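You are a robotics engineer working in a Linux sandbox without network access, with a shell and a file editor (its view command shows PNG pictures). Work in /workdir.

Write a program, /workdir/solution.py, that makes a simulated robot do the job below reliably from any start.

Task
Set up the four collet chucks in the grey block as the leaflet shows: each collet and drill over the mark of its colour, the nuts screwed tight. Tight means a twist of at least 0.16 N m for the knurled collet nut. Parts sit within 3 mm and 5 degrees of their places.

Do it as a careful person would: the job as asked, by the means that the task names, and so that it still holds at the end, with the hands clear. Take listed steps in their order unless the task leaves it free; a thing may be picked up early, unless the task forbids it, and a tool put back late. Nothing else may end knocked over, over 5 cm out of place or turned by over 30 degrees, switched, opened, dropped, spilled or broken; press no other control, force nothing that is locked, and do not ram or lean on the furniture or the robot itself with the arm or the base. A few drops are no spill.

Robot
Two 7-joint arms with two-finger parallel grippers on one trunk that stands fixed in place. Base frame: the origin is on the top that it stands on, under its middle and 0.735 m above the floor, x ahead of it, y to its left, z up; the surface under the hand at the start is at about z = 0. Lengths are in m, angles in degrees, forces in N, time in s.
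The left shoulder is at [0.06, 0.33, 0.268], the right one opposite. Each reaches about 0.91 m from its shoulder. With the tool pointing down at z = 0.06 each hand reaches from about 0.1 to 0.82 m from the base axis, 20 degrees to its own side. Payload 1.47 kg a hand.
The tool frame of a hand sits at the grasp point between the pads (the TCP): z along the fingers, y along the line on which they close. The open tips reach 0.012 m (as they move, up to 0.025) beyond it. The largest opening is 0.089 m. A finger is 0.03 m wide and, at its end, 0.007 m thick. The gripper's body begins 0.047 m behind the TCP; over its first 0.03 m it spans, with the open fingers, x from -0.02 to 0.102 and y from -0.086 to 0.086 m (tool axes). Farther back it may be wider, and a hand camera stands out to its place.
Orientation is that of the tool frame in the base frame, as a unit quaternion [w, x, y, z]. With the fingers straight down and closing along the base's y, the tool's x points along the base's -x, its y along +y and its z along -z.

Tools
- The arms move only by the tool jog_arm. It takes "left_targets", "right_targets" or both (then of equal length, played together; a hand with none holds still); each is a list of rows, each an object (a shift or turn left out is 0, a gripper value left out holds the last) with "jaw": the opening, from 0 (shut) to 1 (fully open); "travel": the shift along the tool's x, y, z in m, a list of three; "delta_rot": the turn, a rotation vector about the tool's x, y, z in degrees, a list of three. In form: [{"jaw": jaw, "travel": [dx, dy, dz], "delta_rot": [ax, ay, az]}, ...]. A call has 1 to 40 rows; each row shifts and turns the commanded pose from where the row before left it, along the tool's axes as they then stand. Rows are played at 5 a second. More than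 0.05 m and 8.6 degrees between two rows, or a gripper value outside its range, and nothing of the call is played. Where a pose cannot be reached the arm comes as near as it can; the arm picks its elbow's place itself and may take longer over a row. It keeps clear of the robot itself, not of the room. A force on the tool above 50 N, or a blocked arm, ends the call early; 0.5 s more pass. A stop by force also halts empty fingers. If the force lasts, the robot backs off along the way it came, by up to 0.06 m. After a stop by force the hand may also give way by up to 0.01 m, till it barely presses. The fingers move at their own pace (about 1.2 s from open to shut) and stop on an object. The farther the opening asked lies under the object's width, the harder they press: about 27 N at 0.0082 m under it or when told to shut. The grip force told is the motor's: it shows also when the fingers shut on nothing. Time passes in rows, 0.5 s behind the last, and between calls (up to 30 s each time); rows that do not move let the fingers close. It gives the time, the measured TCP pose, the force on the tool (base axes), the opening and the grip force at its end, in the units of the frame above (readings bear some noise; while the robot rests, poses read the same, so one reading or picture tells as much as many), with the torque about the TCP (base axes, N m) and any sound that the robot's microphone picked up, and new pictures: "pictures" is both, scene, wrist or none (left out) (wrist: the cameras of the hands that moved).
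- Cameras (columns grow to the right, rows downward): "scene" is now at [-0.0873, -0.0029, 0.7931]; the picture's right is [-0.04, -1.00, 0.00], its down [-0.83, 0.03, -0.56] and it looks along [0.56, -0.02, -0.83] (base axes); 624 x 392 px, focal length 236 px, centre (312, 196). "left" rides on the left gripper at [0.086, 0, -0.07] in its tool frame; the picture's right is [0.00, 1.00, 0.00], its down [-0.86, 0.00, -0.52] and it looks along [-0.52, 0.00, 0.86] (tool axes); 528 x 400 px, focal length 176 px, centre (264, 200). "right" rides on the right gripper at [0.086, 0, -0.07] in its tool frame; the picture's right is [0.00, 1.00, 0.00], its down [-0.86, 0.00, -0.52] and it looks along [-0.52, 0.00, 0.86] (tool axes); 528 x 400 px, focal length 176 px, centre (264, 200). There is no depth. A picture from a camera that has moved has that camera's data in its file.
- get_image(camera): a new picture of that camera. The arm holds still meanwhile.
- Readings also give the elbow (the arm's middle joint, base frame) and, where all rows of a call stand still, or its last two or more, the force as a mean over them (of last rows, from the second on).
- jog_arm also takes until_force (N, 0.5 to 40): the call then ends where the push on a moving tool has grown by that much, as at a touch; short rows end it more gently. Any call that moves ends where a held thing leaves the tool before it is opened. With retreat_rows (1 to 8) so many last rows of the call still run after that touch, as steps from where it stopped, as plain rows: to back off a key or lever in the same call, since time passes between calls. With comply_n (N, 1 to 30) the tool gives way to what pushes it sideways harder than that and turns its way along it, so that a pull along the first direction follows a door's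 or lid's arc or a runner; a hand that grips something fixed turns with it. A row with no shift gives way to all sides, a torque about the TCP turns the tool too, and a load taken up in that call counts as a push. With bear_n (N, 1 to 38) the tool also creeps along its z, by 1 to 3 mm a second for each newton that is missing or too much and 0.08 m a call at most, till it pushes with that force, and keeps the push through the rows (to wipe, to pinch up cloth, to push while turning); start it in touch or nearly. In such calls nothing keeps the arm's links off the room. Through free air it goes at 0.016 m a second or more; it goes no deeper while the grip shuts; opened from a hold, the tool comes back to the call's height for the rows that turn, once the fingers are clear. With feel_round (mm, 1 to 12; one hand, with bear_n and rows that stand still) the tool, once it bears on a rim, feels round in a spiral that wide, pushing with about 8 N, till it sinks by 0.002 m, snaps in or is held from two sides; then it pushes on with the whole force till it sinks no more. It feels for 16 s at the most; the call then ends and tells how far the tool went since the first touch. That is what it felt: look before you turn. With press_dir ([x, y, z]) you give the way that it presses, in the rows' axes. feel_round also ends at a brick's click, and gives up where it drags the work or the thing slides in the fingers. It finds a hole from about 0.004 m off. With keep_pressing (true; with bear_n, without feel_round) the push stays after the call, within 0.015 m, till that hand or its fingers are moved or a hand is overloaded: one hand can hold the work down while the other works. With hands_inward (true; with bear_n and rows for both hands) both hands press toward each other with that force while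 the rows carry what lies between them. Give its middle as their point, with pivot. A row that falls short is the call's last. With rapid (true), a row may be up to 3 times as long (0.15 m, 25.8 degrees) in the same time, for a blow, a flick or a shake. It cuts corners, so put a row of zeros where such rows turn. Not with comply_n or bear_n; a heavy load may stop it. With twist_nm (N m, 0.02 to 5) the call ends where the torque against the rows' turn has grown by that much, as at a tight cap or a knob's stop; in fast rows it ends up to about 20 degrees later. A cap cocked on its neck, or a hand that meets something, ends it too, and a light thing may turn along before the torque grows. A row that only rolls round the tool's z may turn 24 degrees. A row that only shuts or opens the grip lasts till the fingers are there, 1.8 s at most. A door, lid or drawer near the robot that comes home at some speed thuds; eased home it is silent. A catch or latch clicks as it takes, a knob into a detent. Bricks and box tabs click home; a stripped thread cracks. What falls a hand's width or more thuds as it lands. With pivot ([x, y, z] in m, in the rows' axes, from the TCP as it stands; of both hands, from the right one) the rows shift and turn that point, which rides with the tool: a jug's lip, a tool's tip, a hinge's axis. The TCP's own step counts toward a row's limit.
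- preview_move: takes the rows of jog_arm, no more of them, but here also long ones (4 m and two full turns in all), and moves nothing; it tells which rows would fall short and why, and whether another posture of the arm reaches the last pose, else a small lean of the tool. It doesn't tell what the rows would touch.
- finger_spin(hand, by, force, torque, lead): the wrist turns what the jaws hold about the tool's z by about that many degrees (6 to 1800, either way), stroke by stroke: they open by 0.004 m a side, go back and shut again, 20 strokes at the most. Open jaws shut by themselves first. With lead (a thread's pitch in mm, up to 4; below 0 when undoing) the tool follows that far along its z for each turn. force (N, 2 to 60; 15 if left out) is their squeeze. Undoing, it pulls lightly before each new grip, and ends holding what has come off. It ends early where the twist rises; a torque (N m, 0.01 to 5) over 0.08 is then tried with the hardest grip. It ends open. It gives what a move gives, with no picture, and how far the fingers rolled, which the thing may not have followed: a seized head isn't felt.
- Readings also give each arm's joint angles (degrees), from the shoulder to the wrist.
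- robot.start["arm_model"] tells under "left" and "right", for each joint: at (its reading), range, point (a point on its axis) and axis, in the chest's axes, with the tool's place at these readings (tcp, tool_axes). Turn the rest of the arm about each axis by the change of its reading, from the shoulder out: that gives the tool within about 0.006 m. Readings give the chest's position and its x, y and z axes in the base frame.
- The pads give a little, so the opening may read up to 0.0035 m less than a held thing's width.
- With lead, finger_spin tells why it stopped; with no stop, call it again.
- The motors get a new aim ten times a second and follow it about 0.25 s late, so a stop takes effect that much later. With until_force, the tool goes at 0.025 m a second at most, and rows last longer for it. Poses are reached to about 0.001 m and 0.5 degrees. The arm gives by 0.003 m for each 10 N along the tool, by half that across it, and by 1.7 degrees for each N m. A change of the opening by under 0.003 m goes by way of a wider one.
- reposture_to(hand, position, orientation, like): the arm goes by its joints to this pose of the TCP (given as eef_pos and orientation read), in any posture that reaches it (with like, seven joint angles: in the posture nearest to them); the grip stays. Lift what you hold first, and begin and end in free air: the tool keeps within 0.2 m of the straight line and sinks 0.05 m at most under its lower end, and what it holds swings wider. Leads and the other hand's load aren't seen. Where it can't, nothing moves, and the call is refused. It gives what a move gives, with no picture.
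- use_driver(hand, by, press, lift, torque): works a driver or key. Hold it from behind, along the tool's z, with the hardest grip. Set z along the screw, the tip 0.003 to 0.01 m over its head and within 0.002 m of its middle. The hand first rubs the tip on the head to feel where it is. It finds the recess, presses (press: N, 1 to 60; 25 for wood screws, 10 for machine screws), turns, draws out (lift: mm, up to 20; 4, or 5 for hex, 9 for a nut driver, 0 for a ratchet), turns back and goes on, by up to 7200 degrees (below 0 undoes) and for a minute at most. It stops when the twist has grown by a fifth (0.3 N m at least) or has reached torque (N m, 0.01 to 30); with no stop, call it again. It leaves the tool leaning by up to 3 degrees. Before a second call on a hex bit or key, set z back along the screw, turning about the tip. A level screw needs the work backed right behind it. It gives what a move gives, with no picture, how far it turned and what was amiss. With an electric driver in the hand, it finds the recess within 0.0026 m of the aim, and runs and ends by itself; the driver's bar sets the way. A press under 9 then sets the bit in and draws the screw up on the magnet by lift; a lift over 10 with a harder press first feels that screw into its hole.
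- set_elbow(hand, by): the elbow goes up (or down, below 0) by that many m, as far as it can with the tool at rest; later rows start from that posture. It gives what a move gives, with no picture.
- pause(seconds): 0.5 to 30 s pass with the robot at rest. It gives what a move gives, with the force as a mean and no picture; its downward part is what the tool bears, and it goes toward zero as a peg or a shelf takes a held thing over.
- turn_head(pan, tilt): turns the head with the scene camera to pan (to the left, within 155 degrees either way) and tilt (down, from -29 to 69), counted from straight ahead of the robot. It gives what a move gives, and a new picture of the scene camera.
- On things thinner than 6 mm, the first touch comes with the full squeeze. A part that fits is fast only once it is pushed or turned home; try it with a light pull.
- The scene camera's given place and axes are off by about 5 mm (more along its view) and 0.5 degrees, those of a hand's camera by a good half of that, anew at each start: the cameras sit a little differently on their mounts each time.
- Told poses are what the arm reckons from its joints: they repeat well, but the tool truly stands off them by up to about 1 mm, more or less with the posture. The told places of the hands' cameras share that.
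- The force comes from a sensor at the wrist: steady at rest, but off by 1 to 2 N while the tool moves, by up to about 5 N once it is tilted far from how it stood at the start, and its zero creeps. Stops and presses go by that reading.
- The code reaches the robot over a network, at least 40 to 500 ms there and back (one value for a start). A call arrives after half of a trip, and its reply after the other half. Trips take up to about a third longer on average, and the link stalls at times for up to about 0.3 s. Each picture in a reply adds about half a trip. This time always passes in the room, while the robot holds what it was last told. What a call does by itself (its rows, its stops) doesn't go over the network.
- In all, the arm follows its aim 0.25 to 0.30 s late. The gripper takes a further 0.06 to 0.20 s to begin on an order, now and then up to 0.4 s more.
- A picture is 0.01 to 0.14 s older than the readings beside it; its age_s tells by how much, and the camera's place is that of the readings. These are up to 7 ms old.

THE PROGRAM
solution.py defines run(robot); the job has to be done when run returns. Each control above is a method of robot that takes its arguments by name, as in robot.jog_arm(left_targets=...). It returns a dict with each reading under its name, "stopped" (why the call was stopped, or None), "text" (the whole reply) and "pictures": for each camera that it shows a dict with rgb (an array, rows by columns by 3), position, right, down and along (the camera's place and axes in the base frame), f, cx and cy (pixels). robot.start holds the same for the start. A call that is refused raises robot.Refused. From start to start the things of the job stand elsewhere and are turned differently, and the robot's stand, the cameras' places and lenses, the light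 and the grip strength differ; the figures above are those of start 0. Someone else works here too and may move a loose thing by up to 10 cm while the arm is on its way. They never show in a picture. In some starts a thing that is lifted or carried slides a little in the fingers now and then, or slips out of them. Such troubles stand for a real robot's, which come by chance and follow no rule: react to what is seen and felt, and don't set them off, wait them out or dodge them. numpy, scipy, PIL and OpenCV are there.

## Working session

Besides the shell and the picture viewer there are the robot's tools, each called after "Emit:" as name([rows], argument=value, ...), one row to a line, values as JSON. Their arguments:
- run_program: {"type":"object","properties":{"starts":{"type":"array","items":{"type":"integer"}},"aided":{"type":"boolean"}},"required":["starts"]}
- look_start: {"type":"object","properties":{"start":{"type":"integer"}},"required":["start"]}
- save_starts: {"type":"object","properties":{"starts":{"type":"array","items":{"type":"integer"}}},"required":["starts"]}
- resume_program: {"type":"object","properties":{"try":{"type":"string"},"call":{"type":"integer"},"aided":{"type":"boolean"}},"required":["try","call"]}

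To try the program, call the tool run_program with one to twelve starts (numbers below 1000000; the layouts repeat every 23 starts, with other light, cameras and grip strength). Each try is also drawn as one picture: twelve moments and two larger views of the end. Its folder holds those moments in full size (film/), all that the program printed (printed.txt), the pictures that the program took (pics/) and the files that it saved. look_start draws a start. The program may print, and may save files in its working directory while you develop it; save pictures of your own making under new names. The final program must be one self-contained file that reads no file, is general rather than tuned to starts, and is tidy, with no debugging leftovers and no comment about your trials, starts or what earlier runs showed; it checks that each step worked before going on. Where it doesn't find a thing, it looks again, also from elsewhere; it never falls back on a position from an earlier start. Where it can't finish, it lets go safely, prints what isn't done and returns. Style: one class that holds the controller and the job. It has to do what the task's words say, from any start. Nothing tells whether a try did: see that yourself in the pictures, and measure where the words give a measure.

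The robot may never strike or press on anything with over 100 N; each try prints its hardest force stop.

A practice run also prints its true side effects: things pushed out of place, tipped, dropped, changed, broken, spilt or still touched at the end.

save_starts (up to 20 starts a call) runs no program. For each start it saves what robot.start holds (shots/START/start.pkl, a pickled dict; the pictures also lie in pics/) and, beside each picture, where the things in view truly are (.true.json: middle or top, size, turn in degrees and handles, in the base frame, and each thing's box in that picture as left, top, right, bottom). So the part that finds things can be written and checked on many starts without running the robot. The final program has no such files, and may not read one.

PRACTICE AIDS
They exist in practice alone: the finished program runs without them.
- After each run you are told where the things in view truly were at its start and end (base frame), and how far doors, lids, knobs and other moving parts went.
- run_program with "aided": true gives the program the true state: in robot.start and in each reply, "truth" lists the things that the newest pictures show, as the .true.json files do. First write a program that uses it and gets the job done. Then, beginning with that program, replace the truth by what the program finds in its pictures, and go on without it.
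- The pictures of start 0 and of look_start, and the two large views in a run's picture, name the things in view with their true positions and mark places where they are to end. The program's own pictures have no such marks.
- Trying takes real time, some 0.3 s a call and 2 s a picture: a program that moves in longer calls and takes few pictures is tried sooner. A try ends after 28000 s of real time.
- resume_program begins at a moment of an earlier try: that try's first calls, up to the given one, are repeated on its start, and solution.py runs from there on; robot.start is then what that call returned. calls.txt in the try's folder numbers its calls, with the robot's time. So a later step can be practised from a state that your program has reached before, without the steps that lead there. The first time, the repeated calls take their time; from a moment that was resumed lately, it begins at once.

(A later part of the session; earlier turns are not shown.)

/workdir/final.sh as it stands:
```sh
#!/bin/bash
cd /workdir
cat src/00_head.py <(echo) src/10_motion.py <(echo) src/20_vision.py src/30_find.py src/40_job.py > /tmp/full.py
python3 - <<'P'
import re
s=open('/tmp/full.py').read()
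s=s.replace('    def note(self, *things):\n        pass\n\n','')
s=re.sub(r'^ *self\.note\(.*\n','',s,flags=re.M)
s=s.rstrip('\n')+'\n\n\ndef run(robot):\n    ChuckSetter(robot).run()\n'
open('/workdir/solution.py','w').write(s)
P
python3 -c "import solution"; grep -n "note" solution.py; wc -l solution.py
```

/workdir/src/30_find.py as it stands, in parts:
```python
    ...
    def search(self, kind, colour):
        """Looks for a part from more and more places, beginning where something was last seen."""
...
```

Emit:
run_program(starts=[1024,1025,1026,1027,1028,1029,1030,1031,1032,1033,1034,1015], aided=true)

```text
start 1024: the program ran to its end; ended at 1275 s after 738 calls; force stops 0; side effects: none; picture: runs/040_start1024/film.png
truly, at the start (base frame, m): collet chuck middle [0.456, -0.348, 0.048], turned 161.0 degrees; six millimetre collet middle [0.428, 0.252, 0.018], turned 96.0 degrees; six millimetre drill middle [0.318, 0.344, 0.05], turned 84.0 degrees; collet chuck middle [0.455, -0.264, 0.048], turned 111.0 degrees; eight millimetre collet middle [0.527, 0.316, 0.018], turned 60.0 degrees; eight millimetre drill middle [0.326, 0.419, 0.053], turned 84.0 degrees; collet chuck middle [0.376, -0.349, 0.048], turned -169.0 degrees; ten millimetre collet middle [0.472, 0.344, 0.018], turned 104.0 degrees; ten millimetre drill middle [0.314, 0.306, 0.056], turned 84.0 degrees; collet chuck middle [0.375, -0.265, 0.048], turned 56.0 degrees; twelve millimetre collet middle [0.427, 0.311, 0.018], turned 99.0 degrees; twelve millimetre drill middle [0.322, 0.381, 0.059], turned 84.0 degrees; knurled collet nut middle [0.47, -0.114, 0.012], turned 10.0 degrees; knurled collet nut middle [0.55, -0.054, 0.012], turned -6.0 degrees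; knurled collet nut middle [0.508, 0.03, 0.012], turned 23.0 degrees; knurled collet nut middle [0.524, 0.177, 0.012], turned 34.0 degrees
truly, at the end (base frame, m): collet chuck middle [0.41, 0.003, 0.049], turned 88.0 degrees; six millimetre collet middle [0.41, -0.073, 0.088], turned 102.0 degrees; six millimetre drill middle [0.41, -0.073, 0.115], turned 162.0 degrees; collet chuck middle [0.41, 0.153, 0.049], turned 88.0 degrees; eight millimetre collet middle [0.41, 0.003, 0.088], turned 75.0 degrees; eight millimetre drill middle [0.41, 0.003, 0.118], turned 143.0 degrees; collet chuck middle [0.41, -0.073, 0.049], turned -92.0 degrees; ten millimetre collet middle [0.41, 0.078, 0.088], turned 109.0 degrees; ten millimetre drill middle [0.409, 0.078, 0.121], turned 93.0 degrees; collet chuck middle [0.41, 0.078, 0.049], turned 88.0 degrees; twelve millimetre collet middle [0.41, 0.153, 0.088], turned 104.0 degrees; twelve millimetre drill middle [0.409, 0.153, 0.124], turned 93.0 degrees; knurled collet nut middle [0.41, -0.073, 0.094], turned 7.0 degrees; knurled collet nut middle [0.41, 0.003, 0.094], turned 62.0 degrees; knurled collet nut middle [0.41, 0.078, 0.094], turned -38.0 degrees; knurled collet nut middle [0.41, 0.153, 0.094], turned 42.0 degrees
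The nut for the blue mark: it is no longer where it was seen
All four chucks are set up and their nuts are tight.

start 1025: the program ran to its end; ended at 1333 s after 725 calls; force stops 0; side effects: none; picture: runs/040_start1025/film.png
truly, at the start (base frame, m): collet chuck middle [0.453, -0.356, 0.048], turned 137.0 degrees; six millimetre collet middle [0.502, 0.326, 0.018], turned 60.0 degrees; six millimetre drill middle [0.373, 0.29, 0.05], turned 86.0 degrees; collet chuck middle [0.486, -0.279, 0.048], turned 87.0 degrees; eight millimetre collet middle [0.503, 0.276, 0.018], turned 115.0 degrees; eight millimetre drill middle [0.379, 0.365, 0.053], turned 86.0 degrees; collet chuck middle [0.38, -0.324, 0.048], turned 167.0 degrees; ten millimetre collet middle [0.448, 0.438, 0.018], turned 118.0 degrees; ten millimetre drill middle [0.371, 0.252, 0.056], turned 86.0 degrees; collet chuck middle [0.413, -0.247, 0.048], turned 32.0 degrees; twelve millimetre collet middle [0.442, 0.272, 0.018], turned 77.0 degrees; twelve millimetre drill middle [0.376, 0.328, 0.059], turned 86.0 degrees; knurled collet nut middle [0.505, -0.064, 0.012], turned -16.0 degrees; knurled collet nut middle [0.54, 0.006, 0.012], turned -34.0 degrees; knurled collet nut middle [0.471, 0.036, 0.012], turned -7.0 degrees; knurled collet nut middle [0.53, 0.214, 0.012], turned -23.0 degrees
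truly, at the end (base frame, m): collet chuck middle [0.41, -0.073, 0.049], turned 88.0 degrees; six millimetre collet middle [0.41, -0.072, 0.088], turned 102.0 degrees; six millimetre drill middle [0.41, -0.072, 0.115], turned 144.0 degrees; collet chuck middle [0.41, 0.078, 0.049], turned 88.0 degrees; eight millimetre collet middle [0.41, 0.003, 0.088], turned 126.0 degrees; eight millimetre drill middle [0.41, 0.003, 0.118], turned 135.0 degrees; collet chuck middle [0.41, 0.002, 0.049], turned 88.0 degrees; ten millimetre collet middle [0.41, 0.077, 0.088], turned 130.0 degrees; ten millimetre drill middle [0.409, 0.078, 0.121], turned 95.0 degrees; collet chuck middle [0.41, 0.152, 0.049], turned 88.0 degrees; twelve millimetre collet middle [0.41, 0.152, 0.088], turned 86.0 degrees; twelve millimetre drill middle [0.409, 0.153, 0.124], turned 96.0 degrees; knurled collet nut middle [0.41, -0.073, 0.094], turned 43.0 degrees; knurled collet nut middle [0.41, 0.002, 0.094], turned -105.0 degrees; knurled collet nut middle [0.41, 0.078, 0.094], turned -8.0 degrees; knurled collet nut middle [0.41, 0.152, 0.094], turned -13.0 degrees
All four chucks are set up and their nuts are tight.

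start 1026: the program ran to its end; ended at 1433 s after 771 calls; force stops 0; side effects: none; picture: runs/040_start1026/film.png
truly, at the start (base frame, m): collet chuck middle [0.551, -0.299, 0.048], turned 180.0 degrees; six millimetre collet middle [0.515, 0.213, 0.018], turned 126.0 degrees; six millimetre drill middle [0.352, 0.329, 0.05], turned 104.0 degrees; collet chuck middle [0.523, -0.22, 0.048], turned 130.0 degrees; eight millimetre collet middle [0.441, 0.392, 0.018], turned 89.0 degrees; eight millimetre drill middle [0.334, 0.402, 0.053], turned 104.0 degrees; collet chuck middle [0.476, -0.326, 0.048], turned -150.0 degrees; ten millimetre collet middle [0.554, 0.322, 0.018], turned 125.0 degrees; ten millimetre drill middle [0.362, 0.292, 0.056], turned 104.0 degrees; collet chuck middle [0.447, -0.247, 0.048], turned 75.0 degrees; twelve millimetre collet middle [0.452, 0.28, 0.018], turned 92.0 degrees; twelve millimetre drill middle [0.343, 0.365, 0.059], turned 104.0 degrees; knurled collet nut middle [0.531, -0.09, 0.012], turned 15.0 degrees; knurled collet nut middle [0.532, 0.004, 0.012], turned -19.0 degrees; knurled collet nut middle [0.51, 0.079, 0.012], turned 11.0 degrees; knurled collet nut middle [0.484, 0.151, 0.012], turned -2.0 degrees
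truly, at the end (base frame, m): collet chuck middle [0.41, 0.002, 0.049], turned 88.0 degrees; six millimetre collet middle [0.41, -0.073, 0.088], turned 134.0 degrees; six millimetre drill middle [0.409, -0.073, 0.115], turned 143.0 degrees; collet chuck middle [0.41, 0.152, 0.049], turned 88.0 degrees; eight millimetre collet middle [0.41, 0.002, 0.088], turned 101.0 degrees; eight millimetre drill middle [0.41, 0.002, 0.118], turned 134.0 degrees; collet chuck middle [0.41, -0.073, 0.049], turned -92.0 degrees; ten millimetre collet middle [0.41, 0.077, 0.088], turned 133.0 degrees; ten millimetre drill middle [0.41, 0.077, 0.121], turned 112.0 degrees; collet chuck middle [0.41, 0.077, 0.049], turned 88.0 degrees; twelve millimetre collet middle [0.41, 0.152, 0.088], turned 103.0 degrees; twelve millimetre drill middle [0.409, 0.152, 0.124], turned 111.0 degrees; knurled collet nut middle [0.41, -0.073, 0.094], turned 5.0 degrees; knurled collet nut middle [0.41, 0.002, 0.094], turned -92.0 degrees; knurled collet nut middle [0.41, 0.077, 0.094], turned 19.0 degrees; knurled collet nut middle [0.41, 0.152, 0.094], turned -8.0 degrees
The chuck for the green mark: stopped in row 1 (right hand): the held thing left the tool; the commanded pose is now the measured one
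The collet for the blue mark: stopped in row 1 (left hand): the held thing left the tool; the commanded pose is now the measured one
The nut for the blue mark: it is no longer where it was seen
All four chucks are set up and their nuts are tight.

start 1027: the program ran to its end; ended at 1328 s after 718 calls; force stops 0; side effects: none; picture: runs/040_start1027/film.png
truly, at the start (base frame, m): collet chuck middle [0.409, -0.411, 0.048], turned 139.0 degrees; six millimetre collet middle [0.562, 0.12, 0.018], turned 80.0 degrees; six millimetre drill middle [0.356, 0.18, 0.05], turned 82.0 degrees; collet chuck middle [0.439, -0.333, 0.048], turned 89.0 degrees; eight millimetre collet middle [0.423, 0.324, 0.018], turned 102.0 degrees; eight millimetre drill middle [0.366, 0.255, 0.053], turned 82.0 degrees; collet chuck middle [0.334, -0.383, 0.048], turned 169.0 degrees; ten millimetre collet middle [0.55, 0.289, 0.018], turned 94.0 degrees; ten millimetre drill middle [0.35, 0.142, 0.056], turned 82.0 degrees; collet chuck middle [0.365, -0.304, 0.048], turned 34.0 degrees; twelve millimetre collet middle [0.539, 0.204, 0.018], turned 103.0 degrees; twelve millimetre drill middle [0.361, 0.217, 0.059], turned 82.0 degrees; knurled collet nut middle [0.504, -0.167, 0.012], turned -23.0 degrees; knurled collet nut middle [0.534, -0.088, 0.012], turned 25.0 degrees; knurled collet nut middle [0.547, -0.021, 0.012], turned -3.0 degrees; knurled collet nut middle [0.48, 0.132, 0.012], turned -10.0 degrees
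truly, at the end (base frame, m): collet chuck middle [0.41, -0.172, 0.049], turned 88.0 degrees; six millimetre collet middle [0.41, -0.172, 0.088], turned 89.0 degrees; six millimetre drill middle [0.41, -0.172, 0.115], turned 136.0 degrees; collet chuck middle [0.41, -0.022, 0.049], turned 88.0 degrees; eight millimetre collet middle [0.41, -0.097, 0.088], turned 110.0 degrees; eight millimetre drill middle [0.409, -0.097, 0.118], turned 139.0 degrees; collet chuck middle [0.41, -0.097, 0.049], turned 88.0 degrees; ten millimetre collet middle [0.41, -0.022, 0.088], turned 106.0 degrees; ten millimetre drill middle [0.41, -0.022, 0.121], turned 91.0 degrees; collet chuck middle [0.41, 0.052, 0.049], turned 88.0 degrees; twelve millimetre collet middle [0.41, 0.052, 0.088], turned 114.0 degrees; twelve millimetre drill middle [0.409, 0.052, 0.124], turned 100.0 degrees; knurled collet nut middle [0.41, -0.172, 0.094], turned -29.0 degrees; knurled collet nut middle [0.41, -0.097, 0.094], turned 14.0 degrees; knurled collet nut middle [0.41, -0.022, 0.094], turned 67.0 degrees; knurled collet nut middle [0.41, 0.052, 0.094], turned -1.0 degrees
All four chucks are set up and their nuts are tight.

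start 1028: the program ran to its end; ended at 1440 s after 751 calls; force stops 0; side effects: none; picture: runs/040_start1028/film.png
truly, at the start (base frame, m): collet chuck middle [0.504, -0.277, 0.048], turned 141.0 degrees; six millimetre collet middle [0.572, 0.28, 0.018], turned 70.0 degrees; six millimetre drill middle [0.345, 0.331, 0.05], turned 62.0 degrees; collet chuck middle [0.532, -0.197, 0.048], turned 91.0 degrees; eight millimetre collet middle [0.446, 0.343, 0.018], turned 115.0 degrees; eight millimetre drill middle [0.381, 0.398, 0.053], turned 62.0 degrees; collet chuck middle [0.428, -0.25, 0.048], turned 171.0 degrees; ten millimetre collet middle [0.506, 0.422, 0.018], turned 88.0 degrees; ten millimetre drill middle [0.327, 0.297, 0.056], turned 62.0 degrees; collet chuck middle [0.456, -0.171, 0.048], turned 36.0 degrees; twelve millimetre collet middle [0.455, 0.222, 0.018], turned 88.0 degrees; twelve millimetre drill middle [0.363, 0.364, 0.059], turned 62.0 degrees; knurled collet nut middle [0.57, -0.077, 0.012], turned 2.0 degrees; knurled collet nut middle [0.479, -0.059, 0.012], turned -20.0 degrees; knurled collet nut middle [0.521, 0.061, 0.012], turned -6.0 degrees; knurled collet nut middle [0.53, 0.153, 0.012], turned -30.0 degrees
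truly, at the end (base frame, m): collet chuck middle [0.41, -0.072, 0.049], turned 88.0 degrees; six millimetre collet middle [0.41, -0.073, 0.088], turned 75.0 degrees; six millimetre drill middle [0.41, -0.073, 0.115], turned 40.0 degrees; collet chuck middle [0.41, 0.077, 0.049], turned 88.0 degrees; eight millimetre collet middle [0.41, 0.002, 0.088], turned 121.0 degrees; eight millimetre drill middle [0.41, 0.002, 0.118], turned 42.0 degrees; collet chuck middle [0.41, 0.002, 0.049], turned 88.0 degrees; ten millimetre collet middle [0.41, 0.077, 0.088], turned 104.0 degrees; ten millimetre drill middle [0.409, 0.077, 0.121], turned 73.0 degrees; collet chuck middle [0.41, 0.153, 0.049], turned 88.0 degrees; twelve millimetre collet middle [0.41, 0.152, 0.088], turned 44.0 degrees; twelve millimetre drill middle [0.409, 0.152, 0.124], turned 72.0 degrees; knurled collet nut middle [0.41, -0.072, 0.094], turned 79.0 degrees; knurled collet nut middle [0.41, 0.002, 0.094], turned -31.0 degrees; knurled collet nut middle [0.41, 0.077, 0.094], turned 3.0 degrees; knurled collet nut middle [0.41, 0.153, 0.094], turned -9.0 degrees
The nut for the blue mark: it is no longer where it was seen
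All four chucks are set up and their nuts are tight.

start 1029: the program ran to its end; ended at 1407 s after 707 calls; force stops 0; side effects: none; picture: runs/040_start1029/film.png
truly, at the start (base frame, m): collet chuck middle [0.486, -0.302, 0.048], turned -173.0 degrees; six millimetre collet middle [0.467, 0.169, 0.018], turned 76.0 degrees; six millimetre drill middle [0.345, 0.278, 0.05], turned 68.0 degrees; collet chuck middle [0.447, -0.228, 0.048], turned 137.0 degrees; eight millimetre collet middle [0.559, 0.277, 0.018], turned 71.0 degrees; eight millimetre drill middle [0.373, 0.349, 0.053], turned 68.0 degrees; collet chuck middle [0.415, -0.339, 0.048], turned -143.0 degrees; ten millimetre collet middle [0.509, 0.373, 0.018], turned 130.0 degrees; ten millimetre drill middle [0.331, 0.243, 0.056], turned 68.0 degrees; collet chuck middle [0.376, -0.264, 0.048], turned 82.0 degrees; twelve millimetre collet middle [0.482, 0.232, 0.018], turned 93.0 degrees; twelve millimetre drill middle [0.359, 0.314, 0.059], turned 68.0 degrees; knurled collet nut middle [0.535, -0.112, 0.012], turned 9.0 degrees; knurled collet nut middle [0.528, -0.035, 0.012], turned 25.0 degrees; knurled collet nut middle [0.469, 0.108, 0.012], turned 3.0 degrees; knurled collet nut middle [0.547, 0.167, 0.012], turned 14.0 degrees
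truly, at the end (base frame, m): collet chuck middle [0.41, 0.003, 0.049], turned -92.0 degrees; six millimetre collet middle [0.41, -0.072, 0.088], turned 74.0 degrees; six millimetre drill middle [0.41, -0.072, 0.115], turned 39.0 degrees; collet chuck middle [0.41, 0.153, 0.049], turned 88.0 degrees; eight millimetre collet middle [0.41, 0.003, 0.088], turned 77.0 degrees; eight millimetre drill middle [0.409, 0.003, 0.118], turned 37.0 degrees; collet chuck middle [0.41, -0.072, 0.049], turned -92.0 degrees; ten millimetre collet middle [0.41, 0.078, 0.088], turned 135.0 degrees; ten millimetre drill middle [0.41, 0.078, 0.121], turned 76.0 degrees; collet chuck middle [0.41, 0.078, 0.049], turned 88.0 degrees; twelve millimetre collet middle [0.41, 0.153, 0.088], turned 105.0 degrees; twelve millimetre drill middle [0.409, 0.153, 0.124], turned 77.0 degrees; knurled collet nut middle [0.41, -0.072, 0.094], turned 77.0 degrees; knurled collet nut middle [0.41, 0.003, 0.094], turned 93.0 degrees; knurled collet nut middle [0.41, 0.078, 0.094], turned 1.0 degrees; knurled collet nut middle [0.41, 0.153, 0.094], turned 27.0 degrees
All four chucks are set up and their nuts are tight.

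start 1030: the program ran to its end; ended at 1234 s after 730 calls; force stops 0; side effects: none; picture: runs/040_start1030/film.png
truly, at the start (base frame, m): collet chuck middle [0.487, -0.284, 0.048], turned -174.0 degrees; six millimetre collet middle [0.563, 0.202, 0.018], turned 65.0 degrees; six millimetre drill middle [0.325, 0.317, 0.05], turned 95.0 degrees; collet chuck middle [0.45, -0.208, 0.048], turned 136.0 degrees; eight millimetre collet middle [0.489, 0.416, 0.018], turned 102.0 degrees; eight millimetre drill middle [0.319, 0.393, 0.053], turned 95.0 degrees; collet chuck middle [0.414, -0.319, 0.048], turned -144.0 degrees; ten millimetre collet middle [0.442, 0.428, 0.018], turned 77.0 degrees; ten millimetre drill middle [0.328, 0.279, 0.056], turned 95.0 degrees; collet chuck middle [0.378, -0.243, 0.048], turned 81.0 degrees; twelve millimetre collet middle [0.437, 0.252, 0.018], turned 92.0 degrees; twelve millimetre drill middle [0.322, 0.355, 0.059], turned 95.0 degrees; knurled collet nut middle [0.555, -0.089, 0.012], turned -27.0 degrees; knurled collet nut middle [0.474, -0.049, 0.012], turned 38.0 degrees; knurled collet nut middle [0.514, 0.027, 0.012], turned 19.0 degrees; knurled collet nut middle [0.496, 0.144, 0.012], turned 15.0 degrees
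truly, at the end (base frame, m): collet chuck middle [0.41, 0.003, 0.049], turned -92.0 degrees; six millimetre collet middle [0.41, -0.072, 0.088], turned 73.0 degrees; six millimetre drill middle [0.41, -0.073, 0.115], turned 141.0 degrees; collet chuck middle [0.41, 0.152, 0.049], turned 88.0 degrees; eight millimetre collet middle [0.41, 0.003, 0.088], turned 112.0 degrees; eight millimetre drill middle [0.41, 0.003, 0.118], turned 142.0 degrees; collet chuck middle [0.41, -0.073, 0.049], turned -92.0 degrees; ten millimetre collet middle [0.41, 0.078, 0.088], turned 86.0 degrees; ten millimetre drill middle [0.409, 0.077, 0.121], turned 102.0 degrees; collet chuck middle [0.41, 0.078, 0.049], turned 88.0 degrees; twelve millimetre collet middle [0.41, 0.152, 0.088], turned 104.0 degrees; twelve millimetre drill middle [0.409, 0.152, 0.124], turned 103.0 degrees; knurled collet nut middle [0.41, -0.073, 0.094], turned 50.0 degrees; knurled collet nut middle [0.41, 0.003, 0.094], turned 29.0 degrees; knurled collet nut middle [0.41, 0.078, 0.094], turned -52.0 degrees; knurled collet nut middle [0.41, 0.152, 0.094], turned 23.0 degrees
All four chucks are set up and their nuts are tight.

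start 1031: the program ran to its end; ended at 1310 s after 746 calls; force stops 0; side effects: none; picture: runs/040_start1031/film.png
truly, at the start (base frame, m): collet chuck middle [0.524, -0.27, 0.048], turned 164.0 degrees; six millimetre collet middle [0.548, 0.27, 0.018], turned 82.0 degrees; six millimetre drill middle [0.347, 0.3, 0.05], turned 79.0 degrees; collet chuck middle [0.518, -0.186, 0.048], turned 114.0 degrees; eight millimetre collet middle [0.429, 0.413, 0.018], turned 91.0 degrees; eight millimetre drill middle [0.361, 0.375, 0.053], turned 79.0 degrees; collet chuck middle [0.444, -0.275, 0.048], turned -166.0 degrees; ten millimetre collet middle [0.57, 0.332, 0.018], turned 86.0 degrees; ten millimetre drill middle [0.34, 0.263, 0.056], turned 79.0 degrees; collet chuck middle [0.438, -0.192, 0.048], turned 59.0 degrees; twelve millimetre collet middle [0.442, 0.341, 0.018], turned 104.0 degrees; twelve millimetre drill middle [0.354, 0.337, 0.059], turned 79.0 degrees; knurled collet nut middle [0.49, -0.083, 0.012], turned -11.0 degrees; knurled collet nut middle [0.491, 0.019, 0.012], turned -1.0 degrees; knurled collet nut middle [0.5, 0.09, 0.012], turned -4.0 degrees; knurled collet nut middle [0.482, 0.207, 0.012], turned 29.0 degrees
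truly, at the end (base frame, m): collet chuck middle [0.41, 0.002, 0.049], turned 88.0 degrees; six millimetre collet middle [0.41, -0.072, 0.088], turned 97.0 degrees; six millimetre drill middle [0.409, -0.072, 0.115], turned 137.0 degrees; collet chuck middle [0.41, 0.153, 0.049], turned 88.0 degrees; eight millimetre collet middle [0.41, 0.002, 0.088], turned 105.0 degrees; eight millimetre drill middle [0.409, 0.002, 0.118], turned 138.0 degrees; collet chuck middle [0.41, -0.072, 0.049], turned -92.0 degrees; ten millimetre collet middle [0.41, 0.078, 0.088], turned 96.0 degrees; ten millimetre drill middle [0.41, 0.077, 0.121], turned 72.0 degrees; collet chuck middle [0.41, 0.077, 0.049], turned 88.0 degrees; twelve millimetre collet middle [0.41, 0.153, 0.088], turned 111.0 degrees; twelve millimetre drill middle [0.409, 0.153, 0.124], turned 88.0 degrees; knurled collet nut middle [0.41, -0.072, 0.094], turned -23.0 degrees; knurled collet nut middle [0.41, 0.002, 0.094], turned 11.0 degrees; knurled collet nut middle [0.41, 0.077, 0.094], turned -8.0 degrees; knurled collet nut middle [0.41, 0.153, 0.094], turned -22.0 degrees
The nut for the blue mark: stopped in row 13 (left hand): the held thing left the tool; the commanded pose is now the measured one
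All four chucks are set up and their nuts are tight.

start 1032: the program ran to its end; ended at 1226 s after 728 calls; force stops 0; side effects: none; picture: runs/040_start1032/film.png
truly, at the start (base frame, m): collet chuck middle [0.463, -0.345, 0.048], turned 140.0 degrees; six millimetre collet middle [0.57, 0.313, 0.018], turned 73.0 degrees; six millimetre drill middle [0.299, 0.337, 0.05], turned 98.0 degrees; collet chuck middle [0.492, -0.266, 0.048], turned 90.0 degrees; eight millimetre collet middle [0.394, 0.289, 0.018], turned 73.0 degrees; eight millimetre drill middle [0.289, 0.412, 0.053], turned 98.0 degrees; collet chuck middle [0.388, -0.317, 0.048], turned 170.0 degrees; ten millimetre collet middle [0.462, 0.432, 0.018], turned 107.0 degrees; ten millimetre drill middle [0.304, 0.299, 0.056], turned 98.0 degrees; collet chuck middle [0.417, -0.239, 0.048], turned 35.0 degrees; twelve millimetre collet middle [0.533, 0.182, 0.018], turned 123.0 degrees; twelve millimetre drill middle [0.294, 0.374, 0.059], turned 98.0 degrees; knurled collet nut middle [0.519, -0.125, 0.012], turned -7.0 degrees; knurled collet nut middle [0.542, -0.034, 0.012], turned -18.0 degrees; knurled collet nut middle [0.542, 0.044, 0.012], turned 8.0 degrees; knurled collet nut middle [0.47, 0.211, 0.012], turned 8.0 degrees
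truly, at the end (base frame, m): collet chuck middle [0.41, -0.073, 0.049], turned 88.0 degrees; six millimetre collet middle [0.41, -0.072, 0.088], turned 80.0 degrees; six millimetre drill middle [0.41, -0.072, 0.115], turned 158.0 degrees; collet chuck middle [0.41, 0.078, 0.049], turned 88.0 degrees; eight millimetre collet middle [0.41, 0.003, 0.088], turned 78.0 degrees; eight millimetre drill middle [0.409, 0.003, 0.118], turned 55.0 degrees; collet chuck middle [0.41, 0.003, 0.049], turned 88.0 degrees; ten millimetre collet middle [0.409, 0.078, 0.088], turned 117.0 degrees; ten millimetre drill middle [0.409, 0.078, 0.121], turned 107.0 degrees; collet chuck middle [0.41, 0.152, 0.049], turned 88.0 degrees; twelve millimetre collet middle [0.41, 0.152, 0.088], turned 135.0 degrees; twelve millimetre drill middle [0.409, 0.152, 0.124], turned 106.0 degrees; knurled collet nut middle [0.41, -0.073, 0.094], turned -17.0 degrees; knurled collet nut middle [0.41, 0.003, 0.094], turned 50.0 degrees; knurled collet nut middle [0.41, 0.078, 0.094], turned -62.0 degrees; knurled collet nut middle [0.41, 0.152, 0.094], turned 7.0 degrees
All four chucks are set up and their nuts are tight.

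start 1033: the program ran to its end; ended at 1573 s after 756 calls; force stops 0; side effects: none; picture: runs/040_start1033/film.png
truly, at the start (base frame, m): collet chuck middle [0.497, -0.383, 0.048], turned 147.0 degrees; six millimetre collet middle [0.519, 0.137, 0.018], turned 111.0 degrees; six millimetre drill middle [0.348, 0.135, 0.05], turned 76.0 degrees; collet chuck middle [0.516, -0.301, 0.048], turned 97.0 degrees; eight millimetre collet middle [0.383, 0.306, 0.018], turned 93.0 degrees; eight millimetre drill middle [0.366, 0.209, 0.053], turned 76.0 degrees; collet chuck middle [0.419, -0.365, 0.048], turned 177.0 degrees; ten millimetre collet middle [0.443, 0.263, 0.018], turned 92.0 degrees; ten millimetre drill middle [0.338, 0.098, 0.056], turned 76.0 degrees; collet chuck middle [0.438, -0.283, 0.048], turned 42.0 degrees; twelve millimetre collet middle [0.503, 0.205, 0.018], turned 73.0 degrees; twelve millimetre drill middle [0.357, 0.172, 0.059], turned 76.0 degrees; knurled collet nut middle [0.508, -0.179, 0.012], turned 3.0 degrees; knurled collet nut middle [0.494, -0.108, 0.012], turned 0.0 degrees; knurled collet nut middle [0.556, -0.016, 0.012], turned -1.0 degrees; knurled collet nut middle [0.524, 0.056, 0.012], turned 28.0 degrees
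truly, at the end (base frame, m): collet chuck middle [0.41, -0.172, 0.049], turned 88.0 degrees; six millimetre collet middle [0.409, -0.172, 0.088], turned 119.0 degrees; six millimetre drill middle [0.409, -0.172, 0.115], turned 134.0 degrees; collet chuck middle [0.41, -0.022, 0.049], turned 88.0 degrees; eight millimetre collet middle [0.41, -0.097, 0.088], turned 104.0 degrees; eight millimetre drill middle [0.409, -0.097, 0.118], turned 133.0 degrees; collet chuck middle [0.41, -0.097, 0.049], turned -92.0 degrees; ten millimetre collet middle [0.41, -0.022, 0.088], turned 106.0 degrees; ten millimetre drill middle [0.41, -0.022, 0.121], turned 86.0 degrees; collet chuck middle [0.41, 0.053, 0.049], turned 88.0 degrees; twelve millimetre collet middle [0.41, 0.053, 0.088], turned 81.0 degrees; twelve millimetre drill middle [0.409, 0.053, 0.124], turned 84.0 degrees; knurled collet nut middle [0.41, -0.172, 0.094], turned -9.0 degrees; knurled collet nut middle [0.41, -0.097, 0.094], turned -14.0 degrees; knurled collet nut middle [0.41, -0.022, 0.094], turned 79.0 degrees; knurled collet nut middle [0.41, 0.053, 0.094], turned -44.0 degrees
The chuck for the yellow mark: stopped in row 1 (right hand): the held thing left the tool; the commanded pose is now the measured one
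All four chucks are set up and their nuts are tight.

start 1034: the program ran to its end; ended at 1397 s after 716 calls; force stops 0; side effects: none; picture: runs/040_start1034/film.png
truly, at the start (base frame, m): collet chuck middle [0.427, -0.332, 0.048], turned 171.0 degrees; six millimetre collet middle [0.566, 0.3, 0.018], turned 89.0 degrees; six millimetre drill middle [0.328, 0.343, 0.05], turned 114.0 degrees; collet chuck middle [0.411, -0.25, 0.048], turned 121.0 degrees; eight millimetre collet middle [0.412, 0.413, 0.018], turned 83.0 degrees; eight millimetre drill middle [0.297, 0.412, 0.053], turned 114.0 degrees; collet chuck middle [0.348, -0.347, 0.048], turned -159.0 degrees; ten millimetre collet middle [0.479, 0.417, 0.018], turned 123.0 degrees; ten millimetre drill middle [0.343, 0.308, 0.056], turned 114.0 degrees; collet chuck middle [0.333, -0.265, 0.048], turned 66.0 degrees; twelve millimetre collet middle [0.44, 0.287, 0.018], turned 111.0 degrees; twelve millimetre drill middle [0.312, 0.377, 0.059], turned 114.0 degrees; knurled collet nut middle [0.524, -0.103, 0.012], turned -37.0 degrees; knurled collet nut middle [0.498, -0.021, 0.012], turned -23.0 degrees; knurled collet nut middle [0.523, 0.075, 0.012], turned 0.0 degrees; knurled collet nut middle [0.494, 0.218, 0.012], turned -15.0 degrees
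truly, at the end (base frame, m): collet chuck middle [0.41, 0.003, 0.049], turned 88.0 degrees; six millimetre collet middle [0.41, -0.072, 0.088], turned 99.0 degrees; six millimetre drill middle [0.41, -0.073, 0.115], turned 139.0 degrees; collet chuck middle [0.41, 0.152, 0.049], turned 88.0 degrees; eight millimetre collet middle [0.409, 0.002, 0.088], turned 90.0 degrees; eight millimetre drill middle [0.409, 0.003, 0.118], turned 51.0 degrees; collet chuck middle [0.41, -0.072, 0.049], turned -92.0 degrees; ten millimetre collet middle [0.41, 0.077, 0.088], turned 134.0 degrees; ten millimetre drill middle [0.41, 0.077, 0.121], turned 122.0 degrees; collet chuck middle [0.41, 0.077, 0.049], turned 88.0 degrees; twelve millimetre collet middle [0.409, 0.152, 0.088], turned 120.0 degrees; twelve millimetre drill middle [0.409, 0.152, 0.124], turned 122.0 degrees; knurled collet nut middle [0.41, -0.072, 0.094], turned -49.0 degrees; knurled collet nut middle [0.41, 0.003, 0.094], turned 35.0 degrees; knurled collet nut middle [0.41, 0.077, 0.094], turned 9.0 degrees; knurled collet nut middle [0.41, 0.152, 0.094], turned -7.0 degrees
All four chucks are set up and their nuts are tight.

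start 1015: the program ran to its end; ended at 1473 s after 775 calls; force stops 0; side effects: none; picture: runs/040_start1015/film.png
truly, at the start (base frame, m): collet chuck middle [0.507, -0.275, 0.048], turned 150.0 degrees; six millimetre collet middle [0.563, 0.285, 0.018], turned 82.0 degrees; six millimetre drill middle [0.373, 0.365, 0.05], turned 97.0 degrees; collet chuck middle [0.522, -0.192, 0.048], turned 100.0 degrees; eight millimetre collet middle [0.51, 0.325, 0.018], turned 86.0 degrees; eight millimetre drill middle [0.364, 0.44, 0.053], turned 97.0 degrees; collet chuck middle [0.428, -0.26, 0.048], turned 180.0 degrees; ten millimetre collet middle [0.468, 0.342, 0.018], turned 92.0 degrees; ten millimetre drill middle [0.378, 0.327, 0.056], turned 97.0 degrees; collet chuck middle [0.443, -0.178, 0.048], turned 45.0 degrees; twelve millimetre collet middle [0.44, 0.27, 0.018], turned 63.0 degrees; twelve millimetre drill middle [0.368, 0.403, 0.059], turned 97.0 degrees; knurled collet nut middle [0.549, -0.096, 0.012], turned -32.0 degrees; knurled collet nut middle [0.541, -0.005, 0.012], turned 8.0 degrees; knurled collet nut middle [0.471, 0.158, 0.012], turned 5.0 degrees; knurled collet nut middle [0.555, 0.106, 0.012], turned -39.0 degrees
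truly, at the end (base frame, m): collet chuck middle [0.41, -0.073, 0.049], turned 88.0 degrees; six millimetre collet middle [0.41, -0.072, 0.088], turned 76.0 degrees; six millimetre drill middle [0.41, -0.072, 0.115], turned 136.0 degrees; collet chuck middle [0.41, 0.077, 0.049], turned 88.0 degrees; eight millimetre collet middle [0.41, 0.002, 0.088], turned 96.0 degrees; eight millimetre drill middle [0.41, 0.002, 0.118], turned 135.0 degrees; collet chuck middle [0.41, 0.002, 0.049], turned 88.0 degrees; ten millimetre collet middle [0.41, 0.077, 0.088], turned 105.0 degrees; ten millimetre drill middle [0.41, 0.078, 0.121], turned 104.0 degrees; collet chuck middle [0.41, 0.153, 0.049], turned 88.0 degrees; twelve millimetre collet middle [0.41, 0.153, 0.088], turned 76.0 degrees; twelve millimetre drill middle [0.41, 0.153, 0.124], turned 105.0 degrees; knurled collet nut middle [0.41, -0.073, 0.094], turned -44.0 degrees; knurled collet nut middle [0.41, 0.002, 0.094], turned 74.0 degrees; knurled collet nut middle [0.41, 0.153, 0.094], turned 5.0 degrees; knurled collet nut middle [0.41, 0.077, 0.094], turned -31.0 degrees
The collet for the red mark: it is no longer where it was seen
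The nut for the yellow mark: stopped in row 2 (right hand): the held thing left the tool; the commanded pose is now the measured one
All four chucks are set up and their nuts are tight.
```

```bash
cd /workdir && cat > dev/scan.py <<'E'
import sys,glob,re,collections,numpy as np
for f in sorted(glob.glob('runs/%s*/log.txt'%sys.argv[1])):
    L=[l.split(None,2) for l in open(f)]; o=[f[5:18]]
    g=lambda k:[l[2].strip() for l in L if len(l)>2 and l[2].strip().startswith(k)]
    o.append('leaf %.1f'%min(float(x.split()[1]) for x in g('leaflet')))
    o.append('first-missing '+re.search(r'\{.*?\}',g('stock')[0]).group(0))
    n=g('NEAR'); o.append('near %d %s'%(len(n),min([float(x.split()[-1]) for x in n],default='')))
    o.append('lowered %d'%len(g('lowered')))
    o.append('screwed '+' '.join('%d/%s'%(float(x.split()[2]),x.split()[3]) for x in g('screwed')))
    o.append('swing '+' '.join('%d'%(float(x.split()[3])-float(x.split()[4])) for x in g('swing')))
    o.append('held min %.2f'%min(float(x.split()[-1]) for x in g('held')))
    print(*o)
C=collections.Counter(re.sub(r'[-\d.]+','#',l.split('>',1)[1])[:110].strip() for f in glob.glob('runs/%s*/log.txt'%sys.argv[1]) for l in open(f) if '   > ' in l)
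for k,v in C.most_common(): print(v,k)
E
python3 dev/scan.py 040; for r in runs/040_*; do grep -m10 " spot " $r/log.txt | sed -E 's/.*spot ([a-z]+) ([a-zA-Z]+) \[\(([0-9.]+), ([0-9]+)\).*/\1:\3/' | tr '\n' ' '; grep -m1 "spot nut" $r/log.txt | cut -c26-90; done
```

```text
040_start1015 leaf 11.2 first-missing {} near 0  lowered 19 screwed 1103/0.48 1115/0.41 1090/0.56 1107/0.35 swing 90 42 40 89 held min 0.64
040_start1024 leaf 11.5 first-missing {} near 0  lowered 16 screwed 1090/0.66 1087/0.58 1096/0.63 1095/0.57 swing 90 42 40 89 held min 0.74
040_start1025 leaf 11.0 first-missing {} near 0  lowered 16 screwed 1103/0.48 1136/0.43 1092/0.31 1078/0.29 swing 90 42 40 89 held min 0.78
040_start1026 leaf 10.0 first-missing {} near 0  lowered 17 screwed 1088/0.54 1090/0.52 1094/0.34 1078/0.31 swing 90 42 40 89 held min 0.56
040_start1027 leaf 10.9 first-missing {} near 0  lowered 16 screwed 1090/0.27 1096/0.3 1089/0.46 1099/0.43 swing 89 42 40 89 held min 0.70
040_start1028 leaf 11.2 first-missing {} near 0  lowered 18 screwed 1111/0.46 1145/0.51 1090/0.46 1108/0.3 swing 90 42 40 89 held min 0.64
040_start1029 leaf 11.1 first-missing {} near 0  lowered 16 screwed 1090/0.32 1092/0.45 1090/0.62 1078/0.28 swing 90 42 40 89 held min 0.73
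040_start1030 leaf 11.1 first-missing {} near 0  lowered 16 screwed 1099/0.54 1092/0.28 1100/0.61 1085/0.59 swing 90 42 40 89 held min 0.72
040_start1031 leaf 11.5 first-missing {} near 0  lowered 16 screwed 1089/0.57 1130/0.46 1097/0.55 1109/0.5 swing 89 42 40 89 held min 0.68
040_start1032 leaf 11.2 first-missing {} near 0  lowered 16 screwed 1092/0.53 1128/0.51 1090/0.57 1108/0.58 swing 90 42 40 89 held min 0.61
040_start1033 leaf 11.2 first-missing {} near 0  lowered 16 screwed 1116/0.51 1121/0.23 1097/0.42 1099/0.48 swing 90 42 40 89 held min 0.79
040_start1034 leaf 11.5 first-missing {} near 0  lowered 16 screwed 1090/0.37 1098/0.53 1101/0.36 1089/0.54 swing 90 42 40 89 held min 0.64
3 jog_arm stopped in row # (right hand): the held thing left the tool; the commanded pose is now the measured o
2 jog_arm stopped in row # (left hand): the held thing left the tool; the commanded pose is now the measured on
1 jog_arm heard: thud
nut:0.69 chuck:0.85 collet:0.93 collet:0.88 collet:0.79 collet:0.84 drill:0.58 drill:0.55 drill:0.53 drill:0.68  [(0.69, 58), (0.67, 52), (0.63, 50), (0.58, 47), (0.31, 22), (0.
nut:0.84 chuck:0.87 collet:0.95 collet:0.96 collet:0.92 collet:0.88 drill:0.73 drill:0.74 drill:0.73 drill:0.82  [(0.84, 66), (0.82, 59), (0.8, 58), (0.78, 65), (0.36, 20), (0.2
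nut:0.83 chuck:0.81 collet:0.95 collet:0.92 collet:0.87 collet:0.91 drill:0.72 drill:0.7 drill:0.68 drill:0.72  [(0.83, 68), (0.82, 63), (0.79, 61), (0.79, 60), (0.33, 32), (0.
nut:0.83 chuck:0.86 collet:0.94 collet:0.87 collet:0.87 collet:0.82 drill:0.7 drill:0.6 drill:0.61 drill:0.64  [(0.83, 61), (0.81, 70), (0.74, 55), (0.72, 60), (0.45, 11), (0.
nut:0.85 chuck:0.87 collet:0.95 collet:0.95 collet:0.84 collet:0.85 drill:0.68 drill:0.62 drill:0.67 drill:0.72  [(0.85, 70), (0.84, 66), (0.83, 73), (0.79, 61), (0.29, 20), (0.
nut:0.85 chuck:0.82 collet:0.97 collet:0.94 collet:0.95 collet:0.88 drill:0.72 drill:0.66 drill:0.72 drill:0.78  [(0.85, 64), (0.84, 69), (0.84, 60), (0.8, 59), (0.34, 11), (0.3
nut:0.83 chuck:0.83 collet:0.89 collet:0.96 collet:0.96 collet:0.94 drill:0.7 drill:0.67 drill:0.73 drill:0.78  [(0.83, 61), (0.82, 62), (0.81, 62), (0.71, 51), (0.3, 28), (0.2
nut:0.82 chuck:0.77 collet:0.95 collet:0.97 collet:0.91 collet:0.92 drill:0.75 drill:0.74 drill:0.75 drill:0.77  [(0.82, 59), (0.79, 63), (0.78, 63), (0.75, 56), (0.31, 23), (0.
nut:0.89 chuck:0.87 collet:0.88 collet:0.92 collet:0.87 collet:0.91 drill:0.74 drill:0.7 drill:0.68 drill:0.75  [(0.89, 69), (0.85, 73), (0.78, 62), (0.75, 60), (0.41, 13), (0.
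nut:0.91 chuck:0.79 collet:0.93 collet:0.91 collet:0.84 collet:0.84 drill:0.64 drill:0.62 drill:0.7 drill:0.71  [(0.91, 73), (0.91, 71), (0.88, 72), (0.88, 68), (0.32, 18), (0.
nut:0.88 chuck:0.88 collet:0.98 collet:0.96 collet:0.96 collet:0.88 drill:0.75 drill:0.68 drill:0.72 drill:0.74  [(0.88, 71), (0.85, 70), (0.85, 69), (0.83, 61), (0.36, 19), (0.
nut:0.93 chuck:0.83 collet:0.94 collet:0.97 collet:0.9 collet:0.95 drill:0.63 drill:0.69 drill:0.7 drill:0.73  [(0.93, 68), (0.92, 76), (0.92, 68), (0.89, 80), (0.33, 19), (0.
```

View /workdir/runs/040_start1033/film.png

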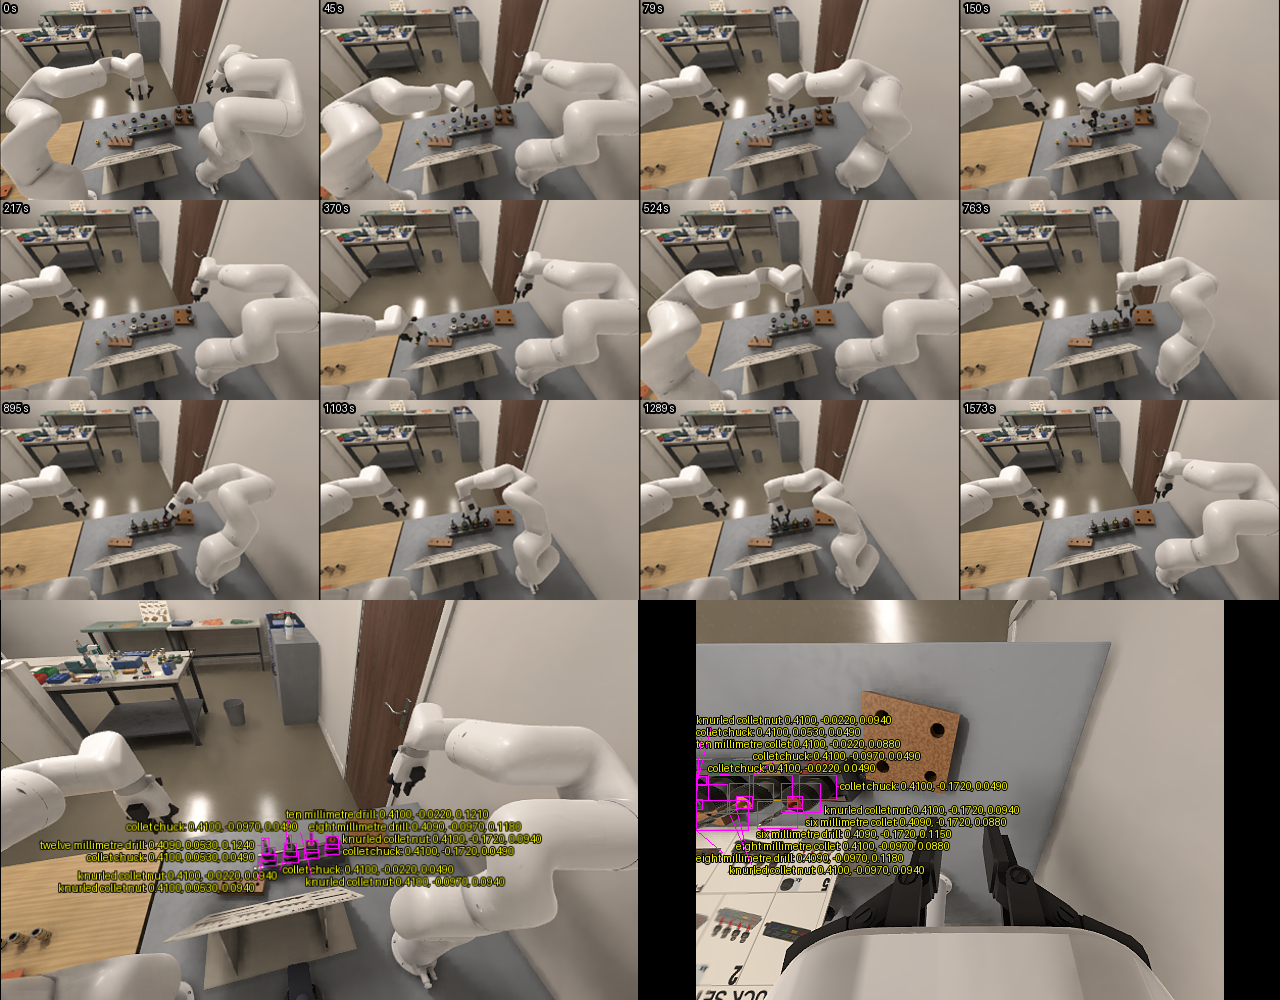

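```bash
cd /workdir && cat dev/m_torque.py; for r in 1024 1033; do grep -B4 screwed runs/040_start$r/log.txt | cut -c1-100; done; cat runs/040_*/log.txt | awk '$3=="stroke"{print $5}' | sort -n | tail -5 | tr '\n' ' '; grep -il crack runs/*/printed.txt runs/*/log.txt runs/*/calls.txt | head
```

```text
def run(robot):
    J=make(robot); J.__dict__.update(pickle.loads(SNAP)); h='left'
    J.tighten('blue'); nut=J.placed('nut','blue'); c=nut['foot'][:2]
    P=lambda y:np.array([*c,SCREWING_HEIGHT,y,SCREWING_LEAN])
    def yaw():
        T=robot.get_image(camera=h)['truth']; return [(t['name'][-3:],t['yaw']) for t in T if np.linalg.norm(t['centre'][:2]-c)<.01 and t['name'][-3:] in('nut','uck')]
    def go(y0,d,n):
        J.move(h,P(y0),step=.01); t0=J.twist(h,c); J.set_gap(h,0); print('from',yaw())
        for i in range(1,n+1): J.move(h,P(y0+d*i)); print(d*i,round(J.twist(h,c)-t0,2),yaw() if i%2==0 else '',end='; ')
        J.set_gap(h,.05); print('after',yaw())
    J.move(h,P(180),step=.01); go(180,3,10); go(245,-6,14)
 401  711.0 stroke 90.0 0.07 [1.5, 2.2, -0.2]
 408  724.4 stroke 90.0 0.48 [1.1, -0.1, 0.1]
 413  732.2 stroke 3.91 0.66 [-0.3, 1.2, -0.3]
 417  735.7 in_seat nut None [-0.0, -0.2, -1.5] 0.51 41.0 1.0 err [-1.0, 0.2, -2.0] tilt 0 yaw 7.0
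 417  735.7 screwed red 1090.0 0.66
--
 523  913.2 stroke 42.0 0.17 [-0.4, 1.2, 0.1]
 529  922.0 stroke 27.22 0.32 [-1.0, 3.2, 0.8]
 535  928.9 stroke 8.8 0.6 [1.7, 2.4, 0.4]
 539  932.3 in_seat nut None [0.0, 0.1, -0.7] 0.76 59.0 1.0 err [0.2, -0.1, -1.2] tilt 0 yaw 62.0
 539  932.3 screwed yellow 1087.22 0.58
--
 651 1112.6 stroke 30.53 0.34 [-0.7, 3.4, 0.5]
 656 1119.1 stroke 4.49 0.31 [-0.3, 3.0, 0.3]
 663 1126.1 stroke 16.11 0.62 [-0.3, 3.2, 0.1]
 667 1129.4 in_seat nut None [0.0, 0.1, -0.7] 0.63 49.0 1.0 err [-0.2, -0.3, -1.2] tilt 0 yaw -38.0
 667 1129.4 screwed green 1096.64 0.63
--
 720 1249.0 stroke 85.33 0.33 [3.2, 2.3, 0.3]
 725 1257.3 stroke 15.27 0.41 [-0.6, 2.3, 1.1]
 731 1265.1 stroke 16.26 0.59 [2.9, 2.3, 0.2]
 735 1270.5 in_seat nut None [0.0, 0.2, -0.1] 0.49 49.0 1.0 err [-0.2, -0.6, -0.6] tilt 0 yaw 42.0
 735 1270.5 screwed blue 1095.87 0.57
 413  897.2 stroke 90.0 -0.0 [1.1, -2.0, 0.1]
 420  908.9 stroke 17.18 0.44 [2.9, 0.6, 0.2]
 428  920.5 stroke 19.62 0.49 [-2.8, 0.4, 1.1]
 432  924.5 in_seat nut None [0.1, 0.1, -0.5] 0.85 67.0 1.0 err [-0.7, 0.1, -1.0] tilt 0 yaw -9.0
 432  924.5 screwed red 1116.8 0.51
--
 545 1146.5 stroke 41.6 0.02 [0.6, 1.2, 0.5]
 552 1158.5 stroke 20.39 0.34 [0.1, 0.7, 0.1]
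 557 1166.4 stroke 4.33 0.3 [0.0, -0.3, 0.3]
 561 1171.2 in_seat nut None [0.1, 0.1, -0.4] 0.62 65.0 1.0 err [-1.1, 0.1, -0.9] tilt 0 yaw -14.0
 561 1171.2 screwed yellow 1121.99 0.23
--
 668 1377.6 stroke 40.0 -0.01 [0.2, 2.3, -0.2]
 673 1387.3 stroke 39.92 0.31 [1.9, -0.2, -0.3]
 679 1397.4 stroke 17.24 0.42 [0.3, 1.3, -0.1]
 683 1401.6 in_seat nut None [0.0, 0.1, -0.7] 0.74 56.0 1.0 err [-0.7, 0.0, -1.2] tilt 0 yaw 79.0
 683 1401.6 screwed green 1097.15 0.42
--
 737 1539.5 stroke 89.0 0.17 [-0.7, -2.1, -0.8]
 744 1551.3 stroke 18.84 0.34 [1.9, -1.0, -0.8]
 749 1559.8 stroke 12.54 0.51 [-1.0, -1.5, 1.8]
 753 1565.5 in_seat nut None [0.1, 0.1, -0.7] 0.68 53.0 1.0 err [0.4, -0.7, -1.2] tilt 0 yaw -44.0
 753 1565.5 screwed blue 1099.38 0.48
0.6 0.61 0.62 0.62 0.66 
```

```bash
cd /workdir && cat runs/019_start0/printed.txt | cut -c1-1500; ./final.sh; awk 'length>120{print FILENAME":"FNR": "length}' src/*.py | wc -l; python3 -m pyflakes solution.py; python3 -m pycodestyle --version; python3 -m black --version
```

```text
from [('uck', 88.0), ('nut', 31.0)]
3 -0.08 ; 6 -0.25 [('uck', 92.0), ('nut', 36.0)]; 9 -0.27 ; 12 -0.31 [('uck', 92.0), ('nut', 42.0)]; 15 -0.26 ; 18 -0.21 [('uck', 92.0), ('nut', 48.0)]; 21 -0.19 ; 24 -0.15 [('uck', 92.0), ('nut', 54.0)]; 27 -0.1 ; 30 -0.09 [('uck', 92.0), ('nut', 60.0)]; after [('uck', 92.0), ('nut', 60.0)]
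from [('uck', 92.0), ('nut', 60.0)]
-6 0.09 ; -12 0.16 [('uck', 88.0), ('nut', 48.0)]; -18 0.25 ; -24 0.31 [('uck', 88.0), ('nut', 36.0)]; -30 0.32 ; -36 0.36 [('uck', 88.0), ('nut', 30.0)]; -42 0.17 ; -48 0.12 [('uck', 88.0), ('nut', 30.0)]; -54 0.58 ; -60 0.46 [('uck', 88.0), ('nut', 30.0)]; -66 0.34 ; -72 0.22 [('uck', 88.0), ('nut', 30.0)]; -78 0.1 ; -84 0.63 [('uck', 88.0), ('nut', 30.0)]; after [('uck', 88.0), ('nut', 31.0)]
1659 solution.py
57
python3.13: No module named pyflakes
python3.13: No module named pycodestyle
python3.13: No module named black
```

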